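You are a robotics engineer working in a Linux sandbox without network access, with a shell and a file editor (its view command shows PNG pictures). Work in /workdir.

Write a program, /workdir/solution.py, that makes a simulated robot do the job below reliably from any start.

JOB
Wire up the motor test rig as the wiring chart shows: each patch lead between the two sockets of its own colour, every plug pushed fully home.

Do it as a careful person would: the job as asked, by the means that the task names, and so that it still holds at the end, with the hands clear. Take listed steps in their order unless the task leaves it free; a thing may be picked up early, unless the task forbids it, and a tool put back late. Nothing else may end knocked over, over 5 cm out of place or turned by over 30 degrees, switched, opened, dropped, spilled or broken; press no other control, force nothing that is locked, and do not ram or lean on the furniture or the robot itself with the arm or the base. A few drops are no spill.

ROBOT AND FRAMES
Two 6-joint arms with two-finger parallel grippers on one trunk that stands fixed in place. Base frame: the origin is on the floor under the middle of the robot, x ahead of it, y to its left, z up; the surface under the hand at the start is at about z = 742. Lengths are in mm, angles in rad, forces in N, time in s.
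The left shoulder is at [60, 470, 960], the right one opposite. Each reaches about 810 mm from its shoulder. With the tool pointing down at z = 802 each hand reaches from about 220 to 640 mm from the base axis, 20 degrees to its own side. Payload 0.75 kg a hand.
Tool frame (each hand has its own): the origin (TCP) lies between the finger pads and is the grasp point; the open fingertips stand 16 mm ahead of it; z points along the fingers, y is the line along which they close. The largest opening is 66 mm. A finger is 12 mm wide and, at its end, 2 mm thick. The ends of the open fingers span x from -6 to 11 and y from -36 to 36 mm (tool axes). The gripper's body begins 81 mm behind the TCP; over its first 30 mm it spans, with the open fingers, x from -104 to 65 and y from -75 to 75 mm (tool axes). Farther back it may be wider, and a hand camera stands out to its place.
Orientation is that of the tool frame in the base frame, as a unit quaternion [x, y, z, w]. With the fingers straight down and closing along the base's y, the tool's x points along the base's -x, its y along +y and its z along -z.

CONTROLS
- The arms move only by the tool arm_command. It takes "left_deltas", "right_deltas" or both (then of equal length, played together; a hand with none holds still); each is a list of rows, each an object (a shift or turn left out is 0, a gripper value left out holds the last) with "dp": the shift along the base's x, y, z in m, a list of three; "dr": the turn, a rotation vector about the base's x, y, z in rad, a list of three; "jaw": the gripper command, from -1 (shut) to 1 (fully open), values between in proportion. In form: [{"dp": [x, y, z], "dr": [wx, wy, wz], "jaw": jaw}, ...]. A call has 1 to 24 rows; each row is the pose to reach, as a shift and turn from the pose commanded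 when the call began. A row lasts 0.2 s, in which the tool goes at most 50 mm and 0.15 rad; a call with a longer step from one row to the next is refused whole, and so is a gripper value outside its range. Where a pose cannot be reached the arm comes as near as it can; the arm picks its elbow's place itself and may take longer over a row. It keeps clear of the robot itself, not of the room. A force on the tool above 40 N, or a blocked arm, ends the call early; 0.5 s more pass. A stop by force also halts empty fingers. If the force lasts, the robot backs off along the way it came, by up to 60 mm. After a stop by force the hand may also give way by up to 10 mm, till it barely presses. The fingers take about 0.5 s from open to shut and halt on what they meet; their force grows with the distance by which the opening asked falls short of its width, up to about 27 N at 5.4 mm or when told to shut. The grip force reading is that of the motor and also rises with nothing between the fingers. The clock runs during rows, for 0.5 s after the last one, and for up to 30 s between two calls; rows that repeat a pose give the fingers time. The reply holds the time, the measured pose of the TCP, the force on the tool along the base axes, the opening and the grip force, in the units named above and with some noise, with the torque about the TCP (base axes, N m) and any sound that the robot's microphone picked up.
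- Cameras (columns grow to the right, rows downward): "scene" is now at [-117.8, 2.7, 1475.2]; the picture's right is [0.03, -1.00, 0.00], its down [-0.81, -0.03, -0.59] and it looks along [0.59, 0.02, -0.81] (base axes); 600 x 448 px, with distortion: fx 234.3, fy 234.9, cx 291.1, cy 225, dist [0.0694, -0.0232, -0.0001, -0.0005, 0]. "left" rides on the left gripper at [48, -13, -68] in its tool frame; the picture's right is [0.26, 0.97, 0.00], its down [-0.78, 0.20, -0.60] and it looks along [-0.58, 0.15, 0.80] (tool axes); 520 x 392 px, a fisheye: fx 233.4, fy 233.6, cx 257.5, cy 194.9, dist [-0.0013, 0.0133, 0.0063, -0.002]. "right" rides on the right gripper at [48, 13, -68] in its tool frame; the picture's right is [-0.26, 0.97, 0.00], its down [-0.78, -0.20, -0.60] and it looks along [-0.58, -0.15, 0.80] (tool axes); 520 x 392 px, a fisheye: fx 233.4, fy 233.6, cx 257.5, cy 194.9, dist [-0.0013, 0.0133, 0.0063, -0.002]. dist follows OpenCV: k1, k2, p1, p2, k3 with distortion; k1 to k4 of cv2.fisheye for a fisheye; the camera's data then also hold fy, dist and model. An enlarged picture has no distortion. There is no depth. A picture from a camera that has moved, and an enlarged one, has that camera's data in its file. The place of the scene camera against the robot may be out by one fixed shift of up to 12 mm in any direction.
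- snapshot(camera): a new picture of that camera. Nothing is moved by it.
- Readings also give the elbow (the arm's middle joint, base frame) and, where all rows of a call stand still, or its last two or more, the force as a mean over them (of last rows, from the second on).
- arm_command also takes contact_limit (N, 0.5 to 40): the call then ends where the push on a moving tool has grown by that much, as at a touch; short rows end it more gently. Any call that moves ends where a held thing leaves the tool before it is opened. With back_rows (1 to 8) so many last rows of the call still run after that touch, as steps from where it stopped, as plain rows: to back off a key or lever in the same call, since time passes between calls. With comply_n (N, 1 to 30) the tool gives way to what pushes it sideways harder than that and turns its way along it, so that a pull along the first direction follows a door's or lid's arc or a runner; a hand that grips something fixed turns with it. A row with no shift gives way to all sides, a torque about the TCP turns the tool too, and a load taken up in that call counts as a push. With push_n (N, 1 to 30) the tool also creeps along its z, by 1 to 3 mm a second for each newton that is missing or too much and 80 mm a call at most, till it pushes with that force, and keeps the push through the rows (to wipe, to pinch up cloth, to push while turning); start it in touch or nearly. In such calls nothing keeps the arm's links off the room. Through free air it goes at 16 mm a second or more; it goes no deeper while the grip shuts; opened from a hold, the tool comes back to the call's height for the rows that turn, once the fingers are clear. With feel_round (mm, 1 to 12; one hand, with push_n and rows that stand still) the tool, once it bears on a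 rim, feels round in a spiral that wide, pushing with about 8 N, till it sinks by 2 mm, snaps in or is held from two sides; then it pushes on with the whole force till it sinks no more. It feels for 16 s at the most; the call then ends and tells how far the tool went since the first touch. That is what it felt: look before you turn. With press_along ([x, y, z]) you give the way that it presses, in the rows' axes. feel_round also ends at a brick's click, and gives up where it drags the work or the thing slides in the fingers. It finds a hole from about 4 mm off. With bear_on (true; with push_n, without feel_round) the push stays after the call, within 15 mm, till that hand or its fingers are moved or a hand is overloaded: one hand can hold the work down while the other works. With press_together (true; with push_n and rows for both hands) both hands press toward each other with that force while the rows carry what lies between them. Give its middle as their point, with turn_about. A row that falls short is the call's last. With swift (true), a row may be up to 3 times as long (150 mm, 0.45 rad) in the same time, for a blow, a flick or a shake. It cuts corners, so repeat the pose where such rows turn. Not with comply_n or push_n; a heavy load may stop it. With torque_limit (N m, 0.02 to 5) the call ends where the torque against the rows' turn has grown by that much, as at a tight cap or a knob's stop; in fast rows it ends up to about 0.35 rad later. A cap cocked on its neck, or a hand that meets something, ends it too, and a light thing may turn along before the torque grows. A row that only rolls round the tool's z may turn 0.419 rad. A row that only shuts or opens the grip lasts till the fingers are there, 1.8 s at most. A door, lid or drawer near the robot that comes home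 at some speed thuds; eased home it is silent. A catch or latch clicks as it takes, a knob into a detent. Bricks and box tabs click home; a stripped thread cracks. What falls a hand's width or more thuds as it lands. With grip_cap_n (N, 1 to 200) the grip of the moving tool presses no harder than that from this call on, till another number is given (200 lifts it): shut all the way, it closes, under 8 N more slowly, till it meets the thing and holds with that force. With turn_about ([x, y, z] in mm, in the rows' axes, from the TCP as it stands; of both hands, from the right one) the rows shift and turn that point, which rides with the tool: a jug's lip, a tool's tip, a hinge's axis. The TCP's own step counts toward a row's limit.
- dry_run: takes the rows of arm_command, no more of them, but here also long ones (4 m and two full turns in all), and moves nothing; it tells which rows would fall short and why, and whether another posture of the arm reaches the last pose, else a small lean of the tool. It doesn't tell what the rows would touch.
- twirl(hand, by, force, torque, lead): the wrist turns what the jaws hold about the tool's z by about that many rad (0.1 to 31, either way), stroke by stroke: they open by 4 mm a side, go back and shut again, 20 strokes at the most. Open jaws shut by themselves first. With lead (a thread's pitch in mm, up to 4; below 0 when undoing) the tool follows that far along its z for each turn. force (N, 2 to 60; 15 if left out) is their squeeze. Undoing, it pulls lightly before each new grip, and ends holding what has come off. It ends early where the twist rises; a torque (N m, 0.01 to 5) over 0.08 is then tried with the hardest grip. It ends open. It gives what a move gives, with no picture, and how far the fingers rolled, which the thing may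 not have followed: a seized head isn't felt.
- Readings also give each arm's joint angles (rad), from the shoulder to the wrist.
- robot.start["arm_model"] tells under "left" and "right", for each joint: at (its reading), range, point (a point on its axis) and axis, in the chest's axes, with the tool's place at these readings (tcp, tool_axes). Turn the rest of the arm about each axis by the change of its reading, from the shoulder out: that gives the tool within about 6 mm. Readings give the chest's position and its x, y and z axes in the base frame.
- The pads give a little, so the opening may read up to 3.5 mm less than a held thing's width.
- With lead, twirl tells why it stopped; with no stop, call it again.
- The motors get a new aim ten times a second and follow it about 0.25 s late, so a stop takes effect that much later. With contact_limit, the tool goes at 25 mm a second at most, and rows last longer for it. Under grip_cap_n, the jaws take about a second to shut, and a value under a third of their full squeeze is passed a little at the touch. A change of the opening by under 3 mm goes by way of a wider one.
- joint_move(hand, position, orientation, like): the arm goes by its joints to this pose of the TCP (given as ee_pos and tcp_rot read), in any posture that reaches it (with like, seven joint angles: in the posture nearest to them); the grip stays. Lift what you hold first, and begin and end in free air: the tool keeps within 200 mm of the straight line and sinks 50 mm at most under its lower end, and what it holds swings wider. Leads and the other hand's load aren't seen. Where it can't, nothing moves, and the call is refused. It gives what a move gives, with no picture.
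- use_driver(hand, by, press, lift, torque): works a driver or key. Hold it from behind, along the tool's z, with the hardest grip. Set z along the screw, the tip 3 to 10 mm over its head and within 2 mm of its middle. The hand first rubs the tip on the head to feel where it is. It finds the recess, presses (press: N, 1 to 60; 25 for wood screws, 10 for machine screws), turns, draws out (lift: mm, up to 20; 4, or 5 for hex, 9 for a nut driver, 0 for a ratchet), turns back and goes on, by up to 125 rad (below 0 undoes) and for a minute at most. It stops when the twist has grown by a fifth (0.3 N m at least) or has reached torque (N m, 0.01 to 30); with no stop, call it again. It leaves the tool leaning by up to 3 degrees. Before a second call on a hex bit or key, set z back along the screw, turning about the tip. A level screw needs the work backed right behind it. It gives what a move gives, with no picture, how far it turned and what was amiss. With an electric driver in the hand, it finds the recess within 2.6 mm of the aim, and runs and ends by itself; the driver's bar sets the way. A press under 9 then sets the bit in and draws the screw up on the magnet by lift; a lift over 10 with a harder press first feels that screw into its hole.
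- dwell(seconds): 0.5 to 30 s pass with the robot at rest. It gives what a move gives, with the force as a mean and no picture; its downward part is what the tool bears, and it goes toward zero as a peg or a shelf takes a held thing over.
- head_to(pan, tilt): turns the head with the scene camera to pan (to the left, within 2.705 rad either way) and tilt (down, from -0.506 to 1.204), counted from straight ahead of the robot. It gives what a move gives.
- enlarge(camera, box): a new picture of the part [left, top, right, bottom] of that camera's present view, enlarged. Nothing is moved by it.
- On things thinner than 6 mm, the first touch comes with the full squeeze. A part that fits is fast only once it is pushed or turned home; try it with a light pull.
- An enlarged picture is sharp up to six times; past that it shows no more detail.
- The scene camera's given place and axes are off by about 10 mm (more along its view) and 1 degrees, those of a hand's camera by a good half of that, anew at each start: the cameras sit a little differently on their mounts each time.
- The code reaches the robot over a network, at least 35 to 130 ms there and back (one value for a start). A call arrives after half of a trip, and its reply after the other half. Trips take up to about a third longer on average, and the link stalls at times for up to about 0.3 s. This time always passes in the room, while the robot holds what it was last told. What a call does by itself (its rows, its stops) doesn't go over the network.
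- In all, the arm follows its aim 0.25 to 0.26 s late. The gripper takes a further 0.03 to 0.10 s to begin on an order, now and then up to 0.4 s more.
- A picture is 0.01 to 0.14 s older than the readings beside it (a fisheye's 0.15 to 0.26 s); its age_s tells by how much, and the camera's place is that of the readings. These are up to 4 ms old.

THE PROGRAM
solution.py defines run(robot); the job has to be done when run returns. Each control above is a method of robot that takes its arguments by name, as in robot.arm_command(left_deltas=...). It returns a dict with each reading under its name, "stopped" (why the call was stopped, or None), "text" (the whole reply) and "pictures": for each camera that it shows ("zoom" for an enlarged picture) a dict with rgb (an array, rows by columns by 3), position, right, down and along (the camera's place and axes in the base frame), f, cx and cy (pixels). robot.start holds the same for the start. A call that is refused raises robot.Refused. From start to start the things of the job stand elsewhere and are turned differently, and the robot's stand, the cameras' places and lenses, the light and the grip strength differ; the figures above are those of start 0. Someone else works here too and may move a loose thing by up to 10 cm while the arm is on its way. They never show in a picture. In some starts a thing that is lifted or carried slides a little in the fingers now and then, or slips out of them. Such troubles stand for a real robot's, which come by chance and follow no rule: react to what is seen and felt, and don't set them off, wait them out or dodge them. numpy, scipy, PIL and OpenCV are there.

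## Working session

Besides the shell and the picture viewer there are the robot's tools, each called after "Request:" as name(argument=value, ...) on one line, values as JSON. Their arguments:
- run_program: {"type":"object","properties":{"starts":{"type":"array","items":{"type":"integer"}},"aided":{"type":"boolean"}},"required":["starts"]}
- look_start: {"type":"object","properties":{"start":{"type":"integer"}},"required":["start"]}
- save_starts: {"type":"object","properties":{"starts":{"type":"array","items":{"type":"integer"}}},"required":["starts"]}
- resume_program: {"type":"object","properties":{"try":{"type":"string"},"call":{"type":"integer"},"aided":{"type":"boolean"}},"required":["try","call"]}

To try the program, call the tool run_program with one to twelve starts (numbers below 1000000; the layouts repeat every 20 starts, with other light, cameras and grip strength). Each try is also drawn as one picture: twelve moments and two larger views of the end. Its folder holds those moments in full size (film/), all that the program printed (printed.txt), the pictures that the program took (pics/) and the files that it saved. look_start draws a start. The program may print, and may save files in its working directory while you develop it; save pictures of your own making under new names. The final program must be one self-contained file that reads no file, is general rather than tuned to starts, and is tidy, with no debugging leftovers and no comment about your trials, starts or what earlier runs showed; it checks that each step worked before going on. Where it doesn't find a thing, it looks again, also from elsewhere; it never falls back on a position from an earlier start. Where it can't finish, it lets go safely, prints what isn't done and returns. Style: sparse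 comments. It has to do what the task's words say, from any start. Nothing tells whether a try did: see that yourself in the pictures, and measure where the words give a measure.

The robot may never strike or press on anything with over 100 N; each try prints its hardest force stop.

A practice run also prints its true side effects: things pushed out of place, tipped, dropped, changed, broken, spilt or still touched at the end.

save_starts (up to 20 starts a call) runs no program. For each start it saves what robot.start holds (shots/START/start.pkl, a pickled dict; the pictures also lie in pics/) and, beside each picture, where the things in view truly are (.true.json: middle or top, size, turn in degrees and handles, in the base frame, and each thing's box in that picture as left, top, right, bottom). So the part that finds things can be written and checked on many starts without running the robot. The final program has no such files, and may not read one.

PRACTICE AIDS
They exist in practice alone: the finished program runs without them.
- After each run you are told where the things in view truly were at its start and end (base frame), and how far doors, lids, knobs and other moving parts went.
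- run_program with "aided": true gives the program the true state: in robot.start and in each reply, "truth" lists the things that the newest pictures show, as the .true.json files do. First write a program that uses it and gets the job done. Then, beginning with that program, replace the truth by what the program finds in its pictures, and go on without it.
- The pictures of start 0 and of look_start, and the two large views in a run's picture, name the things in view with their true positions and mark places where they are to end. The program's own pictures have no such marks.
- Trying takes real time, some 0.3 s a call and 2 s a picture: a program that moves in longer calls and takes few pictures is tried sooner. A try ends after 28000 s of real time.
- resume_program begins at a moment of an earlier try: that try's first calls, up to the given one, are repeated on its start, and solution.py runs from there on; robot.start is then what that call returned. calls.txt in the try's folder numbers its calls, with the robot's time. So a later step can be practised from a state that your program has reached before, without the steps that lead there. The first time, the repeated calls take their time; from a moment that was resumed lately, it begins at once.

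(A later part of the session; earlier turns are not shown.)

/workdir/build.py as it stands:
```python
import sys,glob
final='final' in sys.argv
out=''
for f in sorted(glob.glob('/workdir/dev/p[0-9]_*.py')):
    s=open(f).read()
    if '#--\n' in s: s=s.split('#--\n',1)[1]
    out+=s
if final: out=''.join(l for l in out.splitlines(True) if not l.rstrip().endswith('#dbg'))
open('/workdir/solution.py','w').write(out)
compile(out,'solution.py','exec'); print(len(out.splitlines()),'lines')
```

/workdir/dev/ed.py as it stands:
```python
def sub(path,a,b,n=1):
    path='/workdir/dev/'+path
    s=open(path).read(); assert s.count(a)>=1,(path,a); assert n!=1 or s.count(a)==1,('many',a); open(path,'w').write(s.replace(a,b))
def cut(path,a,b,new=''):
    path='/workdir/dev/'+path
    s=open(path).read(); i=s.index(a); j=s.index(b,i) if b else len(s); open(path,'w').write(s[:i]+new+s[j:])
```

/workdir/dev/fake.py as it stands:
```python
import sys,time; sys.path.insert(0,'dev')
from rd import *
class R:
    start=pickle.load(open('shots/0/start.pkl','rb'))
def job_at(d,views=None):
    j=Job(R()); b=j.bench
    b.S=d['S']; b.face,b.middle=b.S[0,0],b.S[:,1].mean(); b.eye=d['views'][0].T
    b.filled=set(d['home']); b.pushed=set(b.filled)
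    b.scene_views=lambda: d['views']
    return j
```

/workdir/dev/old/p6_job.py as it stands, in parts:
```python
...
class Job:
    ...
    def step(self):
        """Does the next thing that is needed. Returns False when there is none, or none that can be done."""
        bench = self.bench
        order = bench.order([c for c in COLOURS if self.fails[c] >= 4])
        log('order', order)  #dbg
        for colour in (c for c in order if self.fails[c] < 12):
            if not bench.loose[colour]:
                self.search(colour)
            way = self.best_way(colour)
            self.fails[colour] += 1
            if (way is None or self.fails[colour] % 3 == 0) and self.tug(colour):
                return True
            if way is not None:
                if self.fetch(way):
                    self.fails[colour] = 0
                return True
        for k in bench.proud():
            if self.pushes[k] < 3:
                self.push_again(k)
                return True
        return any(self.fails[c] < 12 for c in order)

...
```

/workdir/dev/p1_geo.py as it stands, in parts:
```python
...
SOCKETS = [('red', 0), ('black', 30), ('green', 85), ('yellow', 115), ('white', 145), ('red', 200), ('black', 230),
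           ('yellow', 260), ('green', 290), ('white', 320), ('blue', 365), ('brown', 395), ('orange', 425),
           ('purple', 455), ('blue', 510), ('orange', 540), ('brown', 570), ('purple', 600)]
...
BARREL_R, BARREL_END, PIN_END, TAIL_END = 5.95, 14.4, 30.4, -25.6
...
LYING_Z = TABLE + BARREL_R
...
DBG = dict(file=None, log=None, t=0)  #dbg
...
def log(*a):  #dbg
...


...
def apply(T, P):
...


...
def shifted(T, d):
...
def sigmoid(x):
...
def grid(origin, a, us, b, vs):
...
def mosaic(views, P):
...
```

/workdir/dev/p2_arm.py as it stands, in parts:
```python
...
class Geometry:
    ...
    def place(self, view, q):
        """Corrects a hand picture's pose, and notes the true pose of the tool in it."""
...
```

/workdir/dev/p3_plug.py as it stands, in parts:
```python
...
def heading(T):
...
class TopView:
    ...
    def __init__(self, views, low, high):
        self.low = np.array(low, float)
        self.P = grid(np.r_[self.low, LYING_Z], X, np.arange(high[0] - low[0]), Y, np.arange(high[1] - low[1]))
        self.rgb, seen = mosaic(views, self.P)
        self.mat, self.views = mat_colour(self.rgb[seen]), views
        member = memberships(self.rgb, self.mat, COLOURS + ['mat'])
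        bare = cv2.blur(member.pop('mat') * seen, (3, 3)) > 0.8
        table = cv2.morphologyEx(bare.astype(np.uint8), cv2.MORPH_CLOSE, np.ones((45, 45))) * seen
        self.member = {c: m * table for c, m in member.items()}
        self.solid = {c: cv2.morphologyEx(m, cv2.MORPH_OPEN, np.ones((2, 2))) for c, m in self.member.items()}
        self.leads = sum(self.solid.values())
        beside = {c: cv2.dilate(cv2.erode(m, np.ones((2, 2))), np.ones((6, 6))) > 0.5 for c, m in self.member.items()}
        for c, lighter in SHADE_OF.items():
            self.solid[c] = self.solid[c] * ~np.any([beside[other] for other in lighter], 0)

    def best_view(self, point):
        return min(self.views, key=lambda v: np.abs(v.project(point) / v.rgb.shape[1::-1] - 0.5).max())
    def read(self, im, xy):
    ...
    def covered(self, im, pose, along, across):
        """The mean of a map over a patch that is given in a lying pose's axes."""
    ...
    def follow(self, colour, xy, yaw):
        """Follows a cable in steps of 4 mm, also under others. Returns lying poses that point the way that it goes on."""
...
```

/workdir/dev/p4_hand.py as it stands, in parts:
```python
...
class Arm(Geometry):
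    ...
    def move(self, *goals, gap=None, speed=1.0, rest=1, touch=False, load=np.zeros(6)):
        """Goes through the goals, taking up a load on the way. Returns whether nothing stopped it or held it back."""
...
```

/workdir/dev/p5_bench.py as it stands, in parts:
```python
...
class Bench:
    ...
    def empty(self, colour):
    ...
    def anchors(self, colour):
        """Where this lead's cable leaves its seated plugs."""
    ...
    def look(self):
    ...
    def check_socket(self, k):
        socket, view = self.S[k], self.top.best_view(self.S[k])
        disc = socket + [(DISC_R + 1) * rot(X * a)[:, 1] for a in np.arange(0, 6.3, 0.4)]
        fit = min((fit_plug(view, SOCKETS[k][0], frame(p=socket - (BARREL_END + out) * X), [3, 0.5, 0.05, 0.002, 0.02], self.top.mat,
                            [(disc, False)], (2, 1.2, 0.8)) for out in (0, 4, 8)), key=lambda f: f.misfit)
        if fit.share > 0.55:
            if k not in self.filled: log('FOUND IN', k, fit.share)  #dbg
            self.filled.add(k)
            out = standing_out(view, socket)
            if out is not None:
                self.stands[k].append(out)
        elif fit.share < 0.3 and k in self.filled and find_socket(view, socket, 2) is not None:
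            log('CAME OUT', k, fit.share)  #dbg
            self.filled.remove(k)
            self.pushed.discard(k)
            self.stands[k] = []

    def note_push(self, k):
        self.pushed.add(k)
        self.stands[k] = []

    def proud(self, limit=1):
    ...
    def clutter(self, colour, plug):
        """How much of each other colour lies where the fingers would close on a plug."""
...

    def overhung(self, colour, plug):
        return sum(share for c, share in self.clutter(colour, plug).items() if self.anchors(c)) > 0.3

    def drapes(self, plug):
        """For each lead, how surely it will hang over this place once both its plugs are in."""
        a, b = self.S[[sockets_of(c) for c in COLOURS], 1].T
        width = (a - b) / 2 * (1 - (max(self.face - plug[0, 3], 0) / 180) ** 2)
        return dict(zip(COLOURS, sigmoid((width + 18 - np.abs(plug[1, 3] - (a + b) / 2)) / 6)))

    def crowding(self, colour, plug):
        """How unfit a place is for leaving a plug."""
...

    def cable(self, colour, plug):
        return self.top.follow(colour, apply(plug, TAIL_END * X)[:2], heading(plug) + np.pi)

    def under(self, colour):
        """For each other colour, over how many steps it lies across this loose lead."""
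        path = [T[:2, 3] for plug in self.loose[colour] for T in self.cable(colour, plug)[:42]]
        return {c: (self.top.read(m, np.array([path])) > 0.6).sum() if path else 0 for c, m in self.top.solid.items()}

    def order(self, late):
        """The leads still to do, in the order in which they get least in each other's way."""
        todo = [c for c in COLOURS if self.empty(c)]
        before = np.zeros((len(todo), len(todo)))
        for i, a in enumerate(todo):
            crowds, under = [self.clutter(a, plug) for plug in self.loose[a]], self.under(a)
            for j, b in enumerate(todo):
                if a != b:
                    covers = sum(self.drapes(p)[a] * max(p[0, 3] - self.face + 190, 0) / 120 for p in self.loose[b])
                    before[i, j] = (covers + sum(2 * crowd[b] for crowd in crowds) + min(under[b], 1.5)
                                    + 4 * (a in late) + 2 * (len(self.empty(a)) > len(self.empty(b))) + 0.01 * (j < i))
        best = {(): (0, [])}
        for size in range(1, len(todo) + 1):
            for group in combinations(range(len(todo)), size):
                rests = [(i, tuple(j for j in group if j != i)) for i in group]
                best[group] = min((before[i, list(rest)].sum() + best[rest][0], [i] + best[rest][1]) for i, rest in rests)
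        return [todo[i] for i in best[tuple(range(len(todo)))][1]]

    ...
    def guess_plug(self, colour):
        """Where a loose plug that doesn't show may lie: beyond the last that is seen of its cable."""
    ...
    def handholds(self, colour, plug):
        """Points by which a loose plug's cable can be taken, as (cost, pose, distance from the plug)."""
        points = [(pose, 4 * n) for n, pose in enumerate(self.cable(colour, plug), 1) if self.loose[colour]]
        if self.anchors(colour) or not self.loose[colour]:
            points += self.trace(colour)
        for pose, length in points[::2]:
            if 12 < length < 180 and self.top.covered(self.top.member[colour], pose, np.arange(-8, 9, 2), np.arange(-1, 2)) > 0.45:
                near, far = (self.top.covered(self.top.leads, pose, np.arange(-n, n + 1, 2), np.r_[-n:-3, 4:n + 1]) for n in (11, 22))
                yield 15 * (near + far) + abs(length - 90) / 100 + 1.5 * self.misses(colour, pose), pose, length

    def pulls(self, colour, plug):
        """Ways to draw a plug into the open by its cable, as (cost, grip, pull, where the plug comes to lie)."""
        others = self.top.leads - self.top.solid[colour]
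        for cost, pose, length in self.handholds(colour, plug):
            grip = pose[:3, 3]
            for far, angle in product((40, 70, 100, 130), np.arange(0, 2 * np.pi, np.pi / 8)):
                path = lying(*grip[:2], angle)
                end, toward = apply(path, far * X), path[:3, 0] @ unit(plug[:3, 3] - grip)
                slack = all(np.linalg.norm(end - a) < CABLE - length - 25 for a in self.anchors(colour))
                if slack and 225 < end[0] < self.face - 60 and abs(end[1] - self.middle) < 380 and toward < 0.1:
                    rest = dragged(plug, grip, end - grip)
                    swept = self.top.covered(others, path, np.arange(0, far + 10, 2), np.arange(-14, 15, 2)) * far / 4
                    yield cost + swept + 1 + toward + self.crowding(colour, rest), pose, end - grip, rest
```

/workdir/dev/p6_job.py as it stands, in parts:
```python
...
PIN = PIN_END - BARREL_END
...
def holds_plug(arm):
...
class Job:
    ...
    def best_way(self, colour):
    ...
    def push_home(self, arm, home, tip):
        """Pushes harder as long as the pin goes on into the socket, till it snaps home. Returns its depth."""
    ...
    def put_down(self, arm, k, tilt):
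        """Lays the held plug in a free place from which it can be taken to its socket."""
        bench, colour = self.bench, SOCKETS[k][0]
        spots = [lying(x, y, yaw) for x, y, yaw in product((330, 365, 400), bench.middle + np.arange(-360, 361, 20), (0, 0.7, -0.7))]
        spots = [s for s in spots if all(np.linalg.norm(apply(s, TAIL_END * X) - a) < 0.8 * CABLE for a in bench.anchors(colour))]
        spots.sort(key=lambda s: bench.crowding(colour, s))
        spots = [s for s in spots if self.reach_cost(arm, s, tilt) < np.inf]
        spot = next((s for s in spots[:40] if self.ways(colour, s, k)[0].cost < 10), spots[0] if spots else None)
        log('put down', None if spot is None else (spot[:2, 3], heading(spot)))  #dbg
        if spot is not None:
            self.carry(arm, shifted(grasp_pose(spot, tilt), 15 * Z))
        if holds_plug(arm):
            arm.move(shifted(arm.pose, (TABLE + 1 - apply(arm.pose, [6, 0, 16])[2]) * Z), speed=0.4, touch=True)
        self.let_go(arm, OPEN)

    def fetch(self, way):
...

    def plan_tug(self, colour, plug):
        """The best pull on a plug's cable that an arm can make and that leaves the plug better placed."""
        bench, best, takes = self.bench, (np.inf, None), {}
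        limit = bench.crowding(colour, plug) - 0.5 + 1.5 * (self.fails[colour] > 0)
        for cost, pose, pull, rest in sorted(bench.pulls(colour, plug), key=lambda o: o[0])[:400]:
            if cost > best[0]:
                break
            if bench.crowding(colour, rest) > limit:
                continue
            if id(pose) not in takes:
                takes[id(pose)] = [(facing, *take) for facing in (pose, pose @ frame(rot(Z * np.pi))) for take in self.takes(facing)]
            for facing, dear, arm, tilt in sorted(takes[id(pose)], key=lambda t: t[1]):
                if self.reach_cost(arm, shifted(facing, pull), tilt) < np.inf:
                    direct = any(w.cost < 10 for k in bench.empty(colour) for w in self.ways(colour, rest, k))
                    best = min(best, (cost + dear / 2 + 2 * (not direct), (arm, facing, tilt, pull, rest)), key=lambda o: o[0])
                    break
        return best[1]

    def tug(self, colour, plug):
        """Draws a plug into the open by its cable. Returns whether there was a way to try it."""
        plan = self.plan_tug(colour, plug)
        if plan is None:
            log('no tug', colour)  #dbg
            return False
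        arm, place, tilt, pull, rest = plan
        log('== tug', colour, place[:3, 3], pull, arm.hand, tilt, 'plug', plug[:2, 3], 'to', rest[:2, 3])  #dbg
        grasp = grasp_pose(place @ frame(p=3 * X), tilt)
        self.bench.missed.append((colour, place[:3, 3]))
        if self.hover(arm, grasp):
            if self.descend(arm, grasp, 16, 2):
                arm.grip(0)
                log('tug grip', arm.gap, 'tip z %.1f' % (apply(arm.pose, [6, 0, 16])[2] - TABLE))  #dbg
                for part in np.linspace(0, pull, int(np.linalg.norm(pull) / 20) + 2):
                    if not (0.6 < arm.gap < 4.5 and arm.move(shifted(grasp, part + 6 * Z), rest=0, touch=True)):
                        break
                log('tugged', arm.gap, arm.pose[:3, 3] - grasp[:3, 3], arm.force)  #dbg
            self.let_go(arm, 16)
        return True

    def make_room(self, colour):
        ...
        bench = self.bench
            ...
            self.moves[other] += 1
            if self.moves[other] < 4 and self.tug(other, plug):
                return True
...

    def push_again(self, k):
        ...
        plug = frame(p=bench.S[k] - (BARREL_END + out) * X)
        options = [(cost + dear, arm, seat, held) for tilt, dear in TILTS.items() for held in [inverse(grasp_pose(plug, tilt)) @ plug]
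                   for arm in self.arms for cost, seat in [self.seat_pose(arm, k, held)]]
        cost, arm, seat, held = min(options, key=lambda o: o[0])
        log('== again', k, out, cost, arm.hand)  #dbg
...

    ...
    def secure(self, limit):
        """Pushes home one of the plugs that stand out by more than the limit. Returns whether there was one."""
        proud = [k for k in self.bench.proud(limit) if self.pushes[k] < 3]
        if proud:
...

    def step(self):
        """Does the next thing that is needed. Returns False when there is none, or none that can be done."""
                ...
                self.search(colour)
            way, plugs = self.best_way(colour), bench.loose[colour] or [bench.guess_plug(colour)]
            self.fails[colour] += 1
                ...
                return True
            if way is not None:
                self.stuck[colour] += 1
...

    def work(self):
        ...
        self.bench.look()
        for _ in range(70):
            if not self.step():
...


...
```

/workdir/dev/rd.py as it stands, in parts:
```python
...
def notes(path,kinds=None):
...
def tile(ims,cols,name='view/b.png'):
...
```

View /workdir/view/b.png

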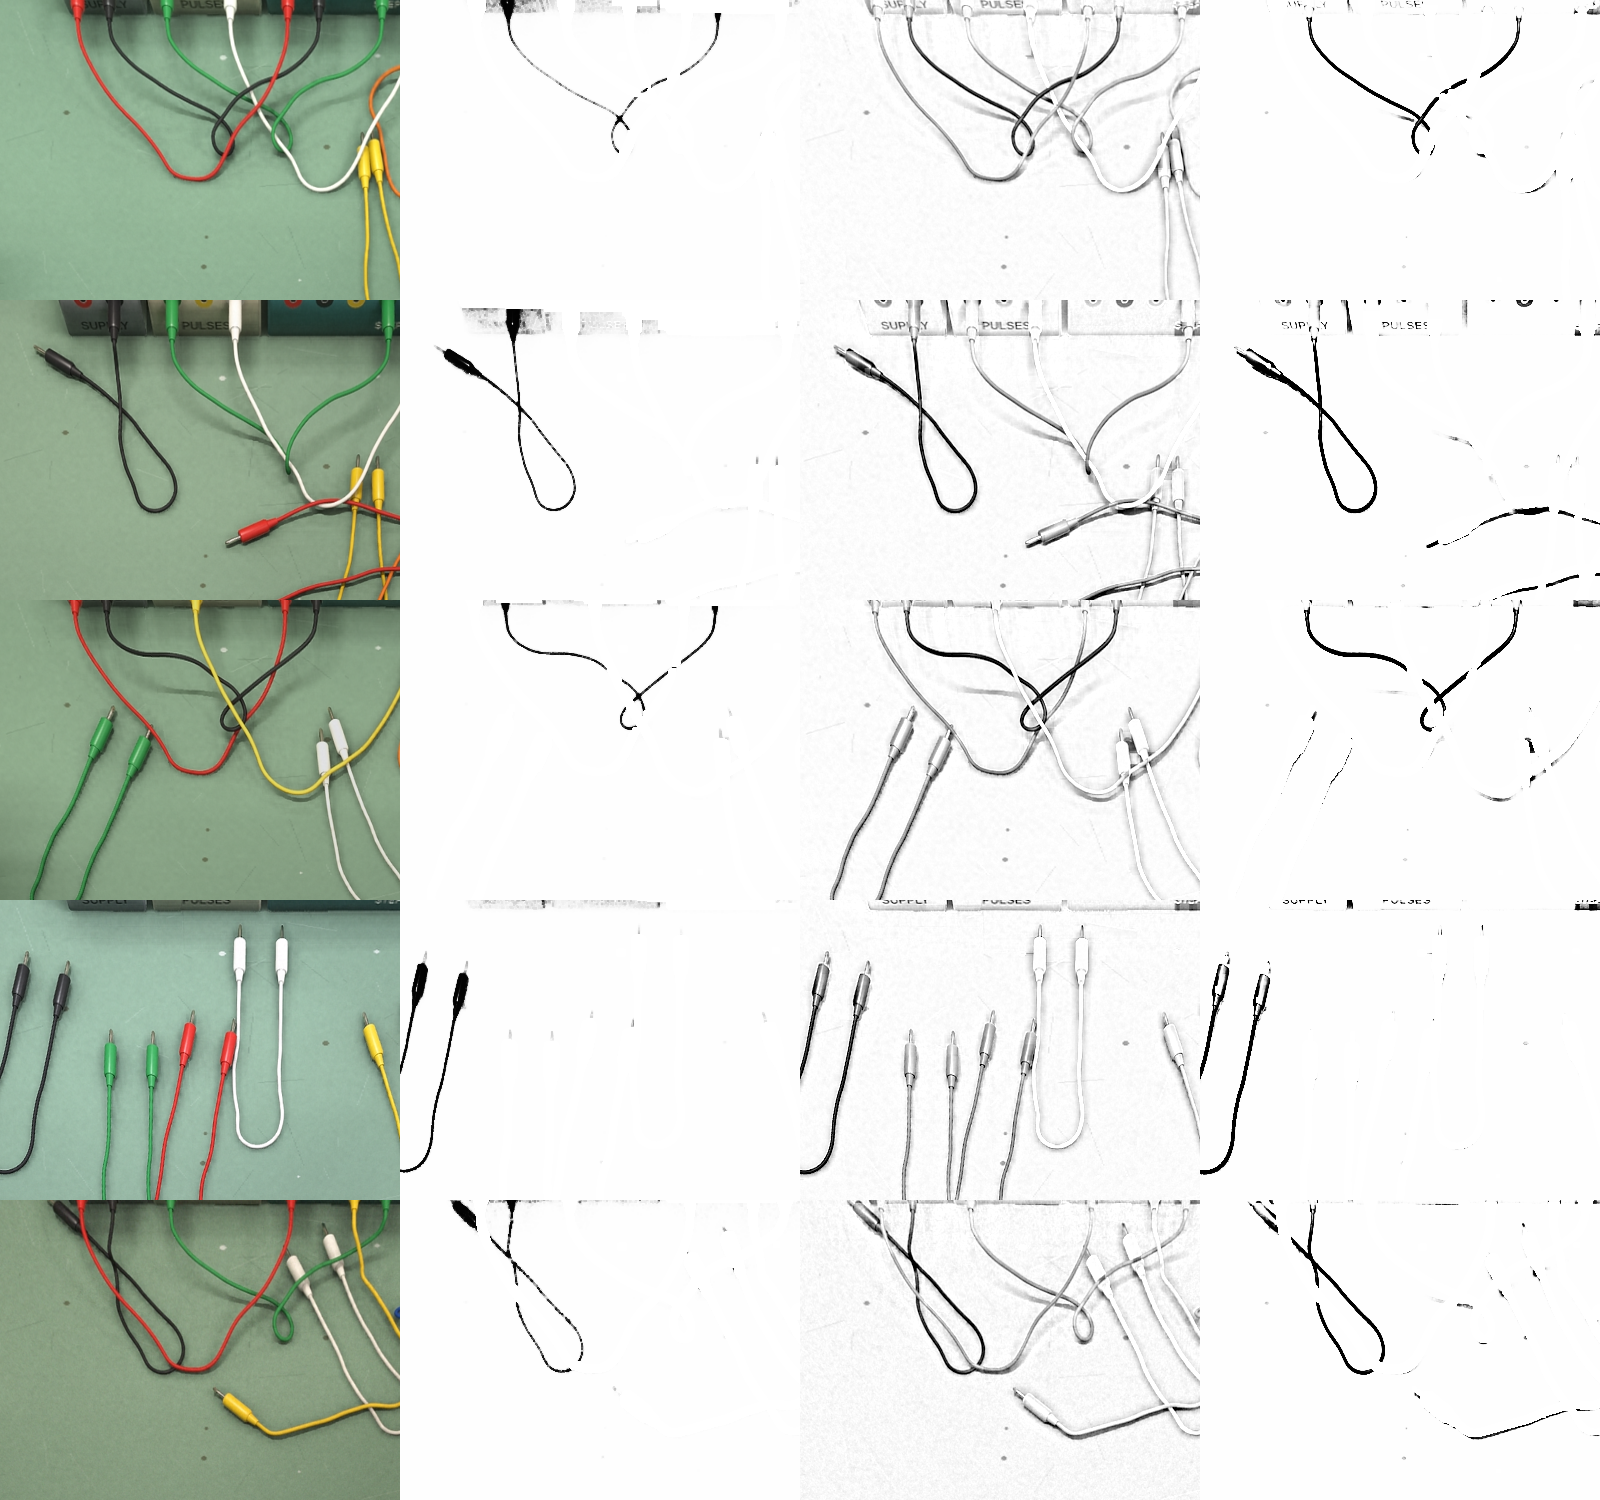

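```bash
cd /workdir; cat > /tmp/e.py <<'E'
import sys; sys.path.insert(0,'dev')
from ed import *
sub('p3_plug.py',"""        self.leads = sum(self.solid.values())
        beside =""","""        self.solid['black'] = np.minimum(1.5 * cv2.dilate(self.solid['black'], np.ones((3, 3))), 1)
        beside =""")
sub('p3_plug.py',"""for other in lighter], 0)
""","""for other in lighter], 0)
        self.leads = sum(self.solid.values())
""")
sub('p5_bench.py',"self.top.covered(self.top.member[colour], pose, np.arange(-8, 9, 2), np.arange(-1, 2)) > 0.45","self.top.covered(self.top.solid[colour], pose, np.arange(-8, 9, 2), np.arange(-1, 2)) > 0.45")
sub('p5_bench.py',"""        others = self.top.leads - self.top.solid[colour]
""","""        others = sum(m * (1 if self.empty(c) else 5) for c, m in self.top.solid.items() if c != colour)
""")
sub('p5_bench.py',"sigmoid((width + 18 -","sigmoid((width + 24 -")
sub('p6_job.py',"""        return best[1]

    def tug""","""        DBG['tugcost'] = best[0]  #dbg
        return best[1]

    def tug""")
E
python3 /tmp/e.py; python3 build.py
cat > dev/g9.py <<'E'
import sys,re; sys.path.insert(0,'dev')
from fake import *
DBG['log']=open('/dev/null','w')
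# replan at every look that was followed by a tug
for run in sys.argv[1:]:
    L=list(notes('runs/'+run,('look',)))
    for line in open('runs/%s/log.txt'%run):
        m=re.match(r'\s*([\d.]+) == tug (\w+) .* plug \[\s*([-\d.]+)\s+([-\d.]+)\s*\]',line)
        if not m: continue
        t,c,xy=float(m[1]),m[2],np.array([float(m[3]),float(m[4])])
        i=max(i for i,l in enumerate(L) if l[1]<=t+0.1); d=L[i][2]
        j=job_at(d); b=j.bench; b.look(); j.fails[c]=1
        p=min(b.loose[c] or [b.guess_plug(c)],key=lambda p:np.linalg.norm(p[:2,3]-xy))
        plan=j.plan_tug(c,p)
        print(run,i,c,'seen' if b.loose[c] else 'GUESS',len(b.anchors(c)),p[:2,3].round(),'over %.2f'%sum(s for k,s in b.clutter(c,p).items() if b.anchors(k)),'crowd %.1f'%b.crowding(c,p),'cost %.1f'%DBG['tugcost'],plan and (plan[1][:2,3].round(),plan[3][:2].round(),plan[4][:2,3].round()))
E
python3 dev/g9.py 016_start44 016_start28 016_start29 016_start30
```

```text
1455 lines
016_start44 0 yellow seen 0 [421.  10.] over 0.00 crowd 3.2 cost 1.0 (array([320.,   3.]), array([-65., -27.]), array([355.,  -2.]))
016_start44 3 red seen 0 [416.  93.] over 0.10 crowd 4.3 cost 1.2 (array([318.,  67.]), array([-92., -38.]), array([321.,  62.]))
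016_start44 10 orange seen 0 [ 472. -172.] over 0.01 crowd 4.3 cost 2.0 (array([ 348., -153.]), array([-120.,   50.]), array([ 348., -140.]))
016_start44 14 blue seen 1 [ 399. -217.] over 1.78 crowd 3.6 cost 1.3 (array([ 355., -174.]), array([-92.,  38.]), array([ 317., -165.]))
016_start44 17 brown GUESS 1 [ 467. -319.] over 1.47 crowd 6.1 cost 6.7 (array([ 423., -286.]), array([-49.,  49.]), array([ 414., -273.]))
016_start44 20 brown seen 1 [ 341. -236.] over 0.33 crowd 2.6 cost 4.8 (array([ 319., -196.]), array([-40.,   0.]), array([ 318., -218.]))
016_start44 22 orange seen 0 [ 363. -112.] over 0.03 crowd 1.3 cost 0.8 (array([269., -75.]), array([-37.,  15.]), array([326., -97.]))
016_start44 23 orange seen 0 [338. -94.] over 0.02 crowd 0.5 cost 1.5 (array([257., -66.]), array([-28., -28.]), array([314., -92.]))
016_start44 25 orange seen 1 [ 372. -180.] over 1.11 crowd 4.5 cost 1.9 (array([ 345., -109.]), array([-92.,  38.]), array([ 313., -117.]))
016_start44 26 orange seen 1 [ 268. -162.] over 0.02 crowd 4.2 cost 3.7 (array([320., -63.]), array([100.,   0.]), array([ 322., -117.]))
016_start44 27 orange seen 1 [ 346. -130.] over 0.33 crowd 3.2 cost 3.2 (array([367., -72.]), array([-65.,  27.]), array([334., -98.]))
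016_start44 29 yellow seen 0 [376.   5.] over 0.75 crowd 2.9 cost 1.0 (array([266.,   4.]), array([-40.,   0.]), array([336.,   5.]))
016_start44 32 brown seen 1 [ 340. -222.] over 0.13 crowd 2.5 cost 15.5 (array([ 346., -245.]), array([ 38., -92.]), array([ 375., -315.]))
016_start44 33 brown seen 1 [ 350. -229.] over 0.14 crowd 3.0 cost 5.6 (array([ 332., -179.]), array([-49.,  49.]), array([ 315., -172.]))
016_start44 34 brown seen 1 [ 351. -197.] over 0.30 crowd 3.7 cost 13.1 (array([ 352., -226.]), array([  0., -40.]), array([ 352., -237.]))
016_start44 37 orange seen 1 [ 348. -104.] over 0.02 crowd 2.0 cost 2.5 (array([342., -37.]), array([-49.,  49.]), array([325., -46.]))
016_start44 38 orange seen 1 [287. -57.] over 0.02 crowd 3.6 cost 4.5 (array([345.,   6.]), array([ 65., -27.]), array([326., -41.]))
016_start44 39 orange seen 1 [321. -57.] over 0.02 crowd 2.5 cost 3.5 (array([351.,  -9.]), array([-27.,  65.]), array([328.,  -1.]))
016_start44 41 orange seen 1 [327. -83.] over 0.02 crowd 1.0 cost 2.6 (array([326., -13.]), array([ 0., 40.]), array([327., -43.]))
016_start44 42 orange seen 1 [304. -50.] over 0.02 crowd 2.2 cost 3.5 (array([313.,   9.]), array([ 0., 40.]), array([308., -11.]))
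016_start44 43 orange seen 1 [290. -16.] over 0.02 crowd 3.6 cost 6.5 (array([308.,  32.]), array([ 37., -15.]), array([300.,  -8.]))
016_start44 45 orange seen 1 [326. -85.] over 0.02 crowd 1.0 cost 2.7 (array([305., -29.]), array([-15.,  37.]), array([312., -48.]))
016_start44 46 orange seen 1 [295. -51.] over 0.02 crowd 2.7 cost 4.3 (array([343.,   6.]), array([ 37., -15.]), array([312., -40.]))
016_start28 0 yellow seen 0 [430. -94.] over 0.00 crowd 3.9 cost 1.3 (array([368., -99.]), array([-100.,    0.]), array([330., -97.]))
016_start28 1 yellow seen 0 [ 414. -137.] over 0.00 crowd 3.2 cost 1.1 (array([ 352., -133.]), array([-65.,  27.]), array([ 347., -123.]))
016_start28 4 red seen 0 [375.  22.] over 0.00 crowd 3.9 cost 6.1 (array([ 337., -138.]), array([-15., -37.]), array([365., -16.]))
016_start28 10 black seen 1 [477. 209.] over 0.00 crowd 4.9 cost 2.7 (array([395., 119.]), array([-130.,    0.]), array([381., 158.]))
016_start28 21 orange seen 1 [ 433. -285.] over 1.34 crowd 5.3 cost 6.1 (array([ 318., -230.]), array([-40.,   0.]), array([ 399., -272.]))
016_start28 22 orange GUESS 1 [ 266. -235.] over 0.01 crowd 5.7 cost 6.0 (array([ 342., -176.]), array([100.,   0.]), array([ 349., -201.]))
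016_start28 23 orange seen 1 [ 455. -331.] over 0.72 crowd 6.3 cost 7.0 (array([ 381., -190.]), array([-15.,  37.]), array([ 437., -295.]))
016_start28 26 yellow seen 1 [357. -74.] over 0.52 crowd 3.8 cost 2.5 (array([ 321., -158.]), array([  0., -70.]), array([ 339., -138.]))
016_start29 0 yellow seen 0 [ 397. -123.] over 0.00 crowd 2.5 cost 0.5 (array([ 285., -156.]), array([-40.,   0.]), array([ 360., -132.]))
016_start29 8 green seen 1 [378.  97.] over 0.63 crowd 3.1 cost 2.3 (array([336.,  63.]), array([-65., -27.]), array([319.,  61.]))
016_start29 11 orange seen 0 [ 454. -209.] over 0.02 crowd 3.8 cost 1.1 (array([ 345., -216.]), array([-70.,   0.]), array([ 384., -212.]))
016_start29 18 orange seen 0 [ 386. -259.] over 0.05 crowd 3.9 cost 2.9 (array([ 319., -299.]), array([-92.,  38.]), array([ 304., -267.]))
016_start29 19 orange seen 0 [ 332. -237.] over 0.06 crowd 0.7 cost 1.8 (array([ 231., -241.]), array([  0., -40.]), array([ 323., -240.]))
016_start29 20 orange seen 0 [ 327. -244.] over 0.02 crowd 0.7 cost 2.7 (array([ 245., -267.]), array([-15.,  37.]), array([ 314., -243.]))
016_start30 0 orange seen 0 [439. -89.] over 0.00 crowd 3.4 cost 0.9 (array([ 325., -115.]), array([-92.,  38.]), array([349., -89.]))
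016_start30 5 white seen 0 [483. 115.] over 0.00 crowd 4.3 cost 1.1 (array([430., 124.]), array([-120.,  -50.]), array([361.,  91.]))
016_start30 9 black seen 1 [588. 390.] over 0.00 crowd 6.4 cost 5.9 (array([461., 329.]), array([-120.,   50.]), array([482., 376.]))
016_start30 11 orange seen 0 [349. -73.] over 0.02 crowd 0.8 cost 1.0 (array([255., -77.]), array([-28., -28.]), array([317., -79.]))
016_start30 12 orange seen 0 [319. -88.] over 0.02 crowd 0.4 cost 2.2 (array([ 234., -101.]), array([  0., -40.]), array([306., -94.]))
016_start30 13 orange seen 0 [339. -59.] over 0.02 crowd 0.4 cost 1.4 (array([245., -63.]), array([-15., -37.]), array([317., -65.]))
016_start30 15 orange seen 1 [ 335. -167.] over 0.04 crowd 2.6 cost 2.4 (array([341., -74.]), array([-65.,  27.]), array([ 322., -128.]))
016_start30 16 orange seen 1 [ 275. -123.] over 0.03 crowd 3.9 cost 4.3 (array([290., -80.]), array([92., 38.]), array([343., -65.]))
016_start30 17 orange seen 1 [334. -94.] over 0.03 crowd 2.2 cost 3.9 (array([347., -57.]), array([-37.,  15.]), array([329., -77.]))
016_start30 27 orange seen 1 [ 333. -161.] over 0.03 crowd 2.2 cost 2.0 (array([334., -67.]), array([-49.,  49.]), array([ 319., -105.]))
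016_start30 28 orange seen 1 [ 291. -115.] over 0.04 crowd 3.1 cost 3.1 (array([314., -41.]), array([  0., 100.]), array([306., -18.]))
```

```bash
cd /workdir; cat > /tmp/e.py <<'E'
import sys; sys.path.insert(0,'dev')
from ed import *
sub('p5_bench.py',"""            self.filled.remove(k)
            self.pushed.discard(k)
            self.stands[k] = []

    def note_push(self, k):
        self.pushed.add(k)
        self.stands[k] = []
""","""            self.note_empty(k)

    def note_push(self, k):
        self.pushed.add(k)
        self.stands[k] = []

    def note_empty(self, k):
        self.filled.remove(k)
        self.pushed.discard(k)
        self.stands[k] = []
""")
sub('p5_bench.py',"""    def overhung(self, colour, plug):
        return sum(share for c, share in self.clutter(colour, plug).items() if self.anchors(c)) > 0.3

""","""    def cable(self, colour, plug):
        return self.top.follow(colour, apply(plug, TAIL_END * X)[:2], heading(plug) + np.pi)

    def across(self, colour, plug, steps):
        \"\"\"For each colour, at how many of the first steps of a loose plug's cable it shows on top.\"\"\"
        path = np.array([[T[:2, 3] for T in [plug] + self.cable(colour, plug)[:steps]]])
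        return {c: (self.top.read(m, path) > 0.6).sum() for c, m in self.top.solid.items()}

    def overhung(self, colour, plug):
        \"\"\"Whether a lead that is plugged in hangs over a loose plug or shuts it in.\"\"\"
        across = self.across(colour, plug, 20)
        return sum(share + across[c] for c, share in self.clutter(colour, plug).items() if self.anchors(c)) > 0.3

""")
cut('p5_bench.py',"""    def cable(self, colour, plug):
        return self.top.follow(colour, apply(plug, TAIL_END * X)[:2], heading(plug) + np.pi)

    def under(""","""    def order(self, late):""","")
sub('p5_bench.py',"""crowds, under = [self.clutter(a, plug) for plug in self.loose[a]], self.under(a)""",
"""crowds, under = [self.clutter(a, p) for p in self.loose[a]], [self.across(a, p, 42) for p in self.loose[a]]""")
sub('p5_bench.py',"min(under[b], 1.5)","min(sum(n[b] for n in under), 1.5)")
sub('p6_job.py',"""    def plan_tug(self, colour, plug):
        \"\"\"The best pull on a plug's cable that an arm can make and that leaves the plug better placed.\"\"\"
        bench, best, takes = self.bench, (np.inf, None), {}
        limit = bench.crowding(colour, plug) - 0.5 + 1.5 * (self.fails[colour] > 0)
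""","""    def plan_tug(self, colour, plug, need):
        \"\"\"The best pull on a plug's cable that an arm can make. The greater the need, the worse it may be.\"\"\"
        bench, takes = self.bench, {}
        limit = bench.crowding(colour, plug) - 0.5 + min(max(need - 1, 0), 1.5)
        best = bench.crowding(colour, plug) - 0.7 + need, None
""")
sub('p6_job.py',"""    def tug(self, colour, plug):
        \"\"\"Draws a plug into the open by its cable. Returns whether there was a way to try it.\"\"\"
        plan = self.plan_tug(colour, plug)
        if plan is None:
            log('no tug', colour)  #dbg""","""    def tug(self, colour, plug, need):
        \"\"\"Draws a plug into the open by its cable. Returns whether there was a way to try it.\"\"\"
        plan = self.plan_tug(colour, plug, need)
        if plan is None:
            log('no tug', colour, need)  #dbg""")
sub('p6_job.py',"log('== tug', colour, place[:3, 3], pull,","log('== tug', colour, need, place[:2, 3].round(), pull[:2].round(),")
sub('p6_job.py',"'plug', plug[:2, 3], 'to', rest[:2, 3])","'plug', plug[:2, 3].round(), 'to', rest[:2, 3].round())")
sub('p6_job.py',"self.tug(other, plug):","self.tug(other, plug, 0):")
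cut('p6_job.py',"""            way, plugs = self.best_way(colour)""","""            if way is not None:""","""            way = self.best_way(colour)
            self.fails[colour] += 1
            fails, plugs = self.fails[colour], bench.loose[colour]
            if way is None:
                plugs, need = (plugs or [bench.guess_plug(colour)])[::(-1) ** fails], fails + 3
            elif self.stuck[colour] > 1:
                plugs, need = [way.plug], fails + 1
            else:
                plugs, need = [p for p in plugs if fails % 4 and bench.overhung(colour, p)], 1
            if any(self.tug(colour, plug, need) for plug in plugs):
                self.stuck[colour] = 0
                return True
""")
sub('p6_job.py',"""        \"\"\"Takes hold of a plug in its socket and pushes it home.\"\"\"""","""        \"\"\"Takes hold of a plug in its socket and pushes it home. One that stays well out is laid down for a fresh start.\"\"\"""")
sub('p6_job.py',"""        options = [(cost + dear, arm, seat, held) for""","""        options = [(cost + dear, arm, tilt, seat, held) for""")
sub('p6_job.py',"cost, arm, seat, held = min(options","cost, arm, tilt, seat, held = min(options")
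sub('p6_job.py',"""            if holds_plug(arm):
                self.push_home(arm, shifted(arm.pose, out * X), apply(held, PIN_END * X))
                bench.note_push(k)
""","""            if holds_plug(arm) and self.pushes[k] == 3 and out > 1.8:
                if arm.move(shifted(arm.pose, -(PIN + 25) * X), speed=0.2, touch=True) and holds_plug(arm):
                    log('PULLED OUT', k)  #dbg
                    bench.note_empty(k)
                    return self.put_down(arm, k, tilt)
            elif holds_plug(arm):
                self.push_home(arm, shifted(arm.pose, out * X), apply(held, PIN_END * X))
                bench.note_push(k)
""")
sub('p6_job.py',"if self.pushes[k] < 3]","if self.pushes[k] < 5]")
E
python3 /tmp/e.py; python3 build.py; sed -n '/def step/,/def work/p' dev/p6_job.py; sed -n '/def push_again/,/def search/p' dev/p6_job.py
```

```text
1471 lines
    def step(self):
        """Does the next thing that is needed. Returns False when there is none, or none that can be done."""
        bench = self.bench
        if self.secure(4):
            return True
        order = bench.order([c for c in COLOURS if self.fails[c] >= 4])
        log('order', order)  #dbg
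        for colour in (c for c in order if self.fails[c] < 14):
            if self.make_room(colour):
                return True
            if not bench.loose[colour]:
                self.search(colour)
            way = self.best_way(colour)
            self.fails[colour] += 1
            fails, plugs = self.fails[colour], bench.loose[colour]
            if way is None:
                plugs, need = (plugs or [bench.guess_plug(colour)])[::(-1) ** fails], fails + 3
            elif self.stuck[colour] > 1:
                plugs, need = [way.plug], fails + 1
            else:
                plugs, need = [p for p in plugs if fails % 4 and bench.overhung(colour, p)], 1
            if any(self.tug(colour, plug, need) for plug in plugs):
                self.stuck[colour] = 0
                return True
            if way is not None:
                self.stuck[colour] += 1
                if self.fetch(way):
                    self.fails[colour] = self.stuck[colour] = 0
                return True
        return self.secure(1) or any(self.fails[c] < 14 for c in order)

    def work(self):
    def push_again(self, k):
        """Takes hold of a plug in its socket and pushes it home. One that stays well out is laid down for a fresh start."""
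        bench = self.bench
        self.pushes[k] += 1
        out = (bench.stands[k] or [3])[-1]
        plug = frame(p=bench.S[k] - (BARREL_END + out) * X)
        options = [(cost + dear, arm, tilt, seat, held) for tilt, dear in TILTS.items() for held in [inverse(grasp_pose(plug, tilt)) @ plug]
                   for arm in self.arms for cost, seat in [self.seat_pose(arm, k, held)]]
        cost, arm, tilt, seat, held = min(options, key=lambda o: o[0])
        log('== again', k, out, cost, arm.hand)  #dbg
        grasp = shifted(seat @ inverse(held), -out * X)
        if cost == np.inf or not self.hover(arm, grasp):
            return
        if self.descend(arm, shifted(grasp, 2.5 * Z), LET_GO, 1):
            arm.grip(0)
            log('shut', arm.gap, arm.pose[:3, 3] - grasp[:3, 3], arm.force)  #dbg
            if holds_plug(arm) and self.pushes[k] == 3 and out > 1.8:
                if arm.move(shifted(arm.pose, -(PIN + 25) * X), speed=0.2, touch=True) and holds_plug(arm):
                    log('PULLED OUT', k)  #dbg
                    bench.note_empty(k)
                    return self.put_down(arm, k, tilt)
            elif holds_plug(arm):
                self.push_home(arm, shifted(arm.pose, out * X), apply(held, PIN_END * X))
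                bench.note_push(k)
        self.let_go(arm, LET_GO)

    def search(self, colour):
```

```bash
cd /workdir; cat > /tmp/e.py <<'E'
import sys; sys.path.insert(0,'dev')
from ed import *
sub('p6_job.py',"if holds_plug(arm) and self.pushes[k] == 3 and out > 1.8:","if holds_plug(arm) and self.pushes[k] == 3 and k in bench.pushed and out > 1.8:")
sub('p6_job.py',"for _ in range(70):","for _ in range(90):")
E
python3 /tmp/e.py; python3 build.py
cat > dev/g10.py <<'E'
import sys; sys.path.insert(0,'dev')
from fake import *
DBG['log']=open('/dev/null','w')
# what step() would do at each look; tugs are drawn
ims=[]
for run in sys.argv[1:]:
    L=list(notes('runs/'+run,('look',)))
    for i,(_,t,d) in enumerate(L):
        if len(d['home'])==18: continue
        j=job_at(d); b=j.bench; b.look(); out=[]
        def tug(c,p,need):
            plan=j.plan_tug(c,p,need)
            out.append('%s %s %d'%('tug' if plan else 'notug',c,need))
            if plan and need:
                mid=b.middle; arm,pl,tilt,pull,rest=plan
                P=grid(np.array([540,p[1,3]+200,LYING_Z]),-X,np.arange(0,320,1.0),-Y,np.arange(0,400,1.0))
                im=np.clip(255*(mosaic(d['views'],P)[0]/255)**0.8,0,255).astype(np.uint8).copy()
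                px=lambda q:(int(p[1,3]+200-q[1]),int(540-q[0]))
                cv2.circle(im,px(pl[:2,3]),7,(255,0,255),2); cv2.line(im,px(pl[:2,3]),px(pl[:2,3]+pull[:2]),(255,0,255),2)
                cv2.arrowedLine(im,px(apply(rest,-25*X)),px(apply(rest,30*X)),(0,0,0),2)
                cv2.putText(im,'%s:%d %s %d'%(run[-2:],i,c,need),(5,312),0,0.6,(255,255,255),1,cv2.LINE_AA); ims.append(im)
            return bool(plan)
        j.tug=tug; j.fetch=lambda w: out.append('fetch %s'%SOCKETS[w.k][0]); j.search=lambda c: out.append('search '+c); j.secure=lambda l: False
        j.step()
        if len(out)>1 or 'fetch' not in out[0]: print(run,i,out)
tile(ims[:20],4)
E
time python3 dev/g10.py 015_start22 015_start26 015_start27 016_start28
```

```text
1471 lines
015_start22 0 ['tug green 0']
015_start22 1 ['notug red 0', 'notug green 0', 'fetch black']
015_start22 2 ['tug green 0']
015_start22 3 ['tug orange 0']
015_start22 4 ['tug green 0']
015_start22 5 ['tug purple 0']
015_start22 6 ['tug green 0']
015_start22 7 ['tug green 0']
015_start22 9 ['tug purple 1']
015_start22 11 ['tug orange 4']
015_start22 12 ['tug orange 4']
015_start22 17 ['tug white 1']
015_start22 18 ['tug green 1']
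015_start22 22 ['tug green 1']
015_start22 23 ['tug green 4']
015_start22 27 ['notug green 1', 'fetch green']
015_start26 0 ['tug yellow 0']
015_start26 1 ['tug yellow 0']
015_start26 2 ['tug yellow 0']
015_start26 3 ['tug yellow 0']
015_start26 4 ['tug red 0']
015_start26 5 ['tug red 0']
015_start26 6 ['tug red 0']
015_start26 7 ['tug red 0']
015_start26 8 ['tug red 0']
015_start26 9 ['tug red 0']
015_start26 10 ['tug red 0']
015_start26 11 ['tug white 0']
015_start26 12 ['tug white 0']
015_start26 13 ['tug white 0']
015_start26 14 ['tug white 0']
015_start26 15 ['tug white 0']
015_start26 16 ['tug white 0']
015_start26 17 ['tug white 0']
015_start26 18 ['tug white 0']
015_start26 19 ['tug white 0']
015_start26 20 ['search blue', 'tug blue 4']
015_start26 21 ['search blue', 'tug blue 4']
015_start26 22 ['search blue', 'tug blue 4']
015_start26 23 ['search blue', 'notug blue 4', 'tug white 0']
015_start26 24 ['search blue', 'notug blue 4', 'tug white 0']
015_start26 25 ['search blue', 'notug blue 4', 'tug white 0']
015_start26 26 ['search blue', 'notug blue 4', 'tug black 4']
015_start26 27 ['tug white 0']
015_start26 28 ['search blue', 'notug blue 4', 'notug black 4', 'fetch yellow']
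015_start26 29 ['tug black 4']
015_start26 30 ['search blue', 'notug blue 4', 'tug black 4']
015_start26 31 ['search blue', 'notug blue 4', 'tug black 4']
015_start26 32 ['tug black 4']
015_start26 37 ['tug black 1']
015_start26 38 ['tug blue 1']
015_start26 39 ['tug blue 1']
015_start26 40 ['tug blue 1']
015_start27 0 ['tug green 0']
015_start27 1 ['tug yellow 0']
015_start27 2 ['tug green 0']
015_start27 3 ['tug yellow 0']
015_start27 4 ['tug red 1']
015_start27 5 ['tug red 0']
015_start27 6 ['tug red 1']
015_start27 7 ['tug orange 0']
015_start27 8 ['tug red 1']
015_start27 10 ['tug red 1']
015_start27 12 ['tug red 1']
015_start27 13 ['tug orange 4']
015_start27 14 ['tug orange 4']
015_start27 15 ['notug orange 1', 'fetch orange']
015_start27 16 ['notug orange 1', 'fetch orange']
015_start27 17 ['notug orange 1', 'fetch orange']
015_start27 18 ['notug orange 1', 'fetch orange']
015_start27 19 ['notug orange 1', 'fetch orange']
015_start27 21 ['notug orange 1', 'fetch orange']
015_start27 22 ['notug orange 1', 'fetch orange']
015_start27 23 ['search orange', 'tug orange 4']
015_start27 25 ['tug yellow 1']
015_start27 26 ['tug yellow 4']
015_start27 27 ['tug yellow 4']
016_start28 0 ['tug yellow 0']
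016_start28 1 ['tug yellow 0']
016_start28 4 ['notug red 0', 'fetch green']
016_start28 10 ['tug black 4']
016_start28 12 ['notug red 1', 'fetch red']
016_start28 14 ['notug red 1', 'fetch red']
016_start28 16 ['notug red 1', 'fetch red']
016_start28 17 ['tug brown 1']
016_start28 18 ['notug red 1', 'fetch red']
016_start28 19 ['search red', 'tug red 4']
016_start28 20 ['tug yellow 1']
016_start28 21 ['notug orange 1', 'fetch orange']
016_start28 22 ['search orange', 'tug orange 4']
016_start28 23 ['tug orange 4']
016_start28 24 ['notug orange 1', 'fetch orange']
016_start28 25 ['tug yellow 1']
016_start28 26 ['tug yellow 1']
real	2m22.232s
user	2m22.320s
sys	0m1.075s
```

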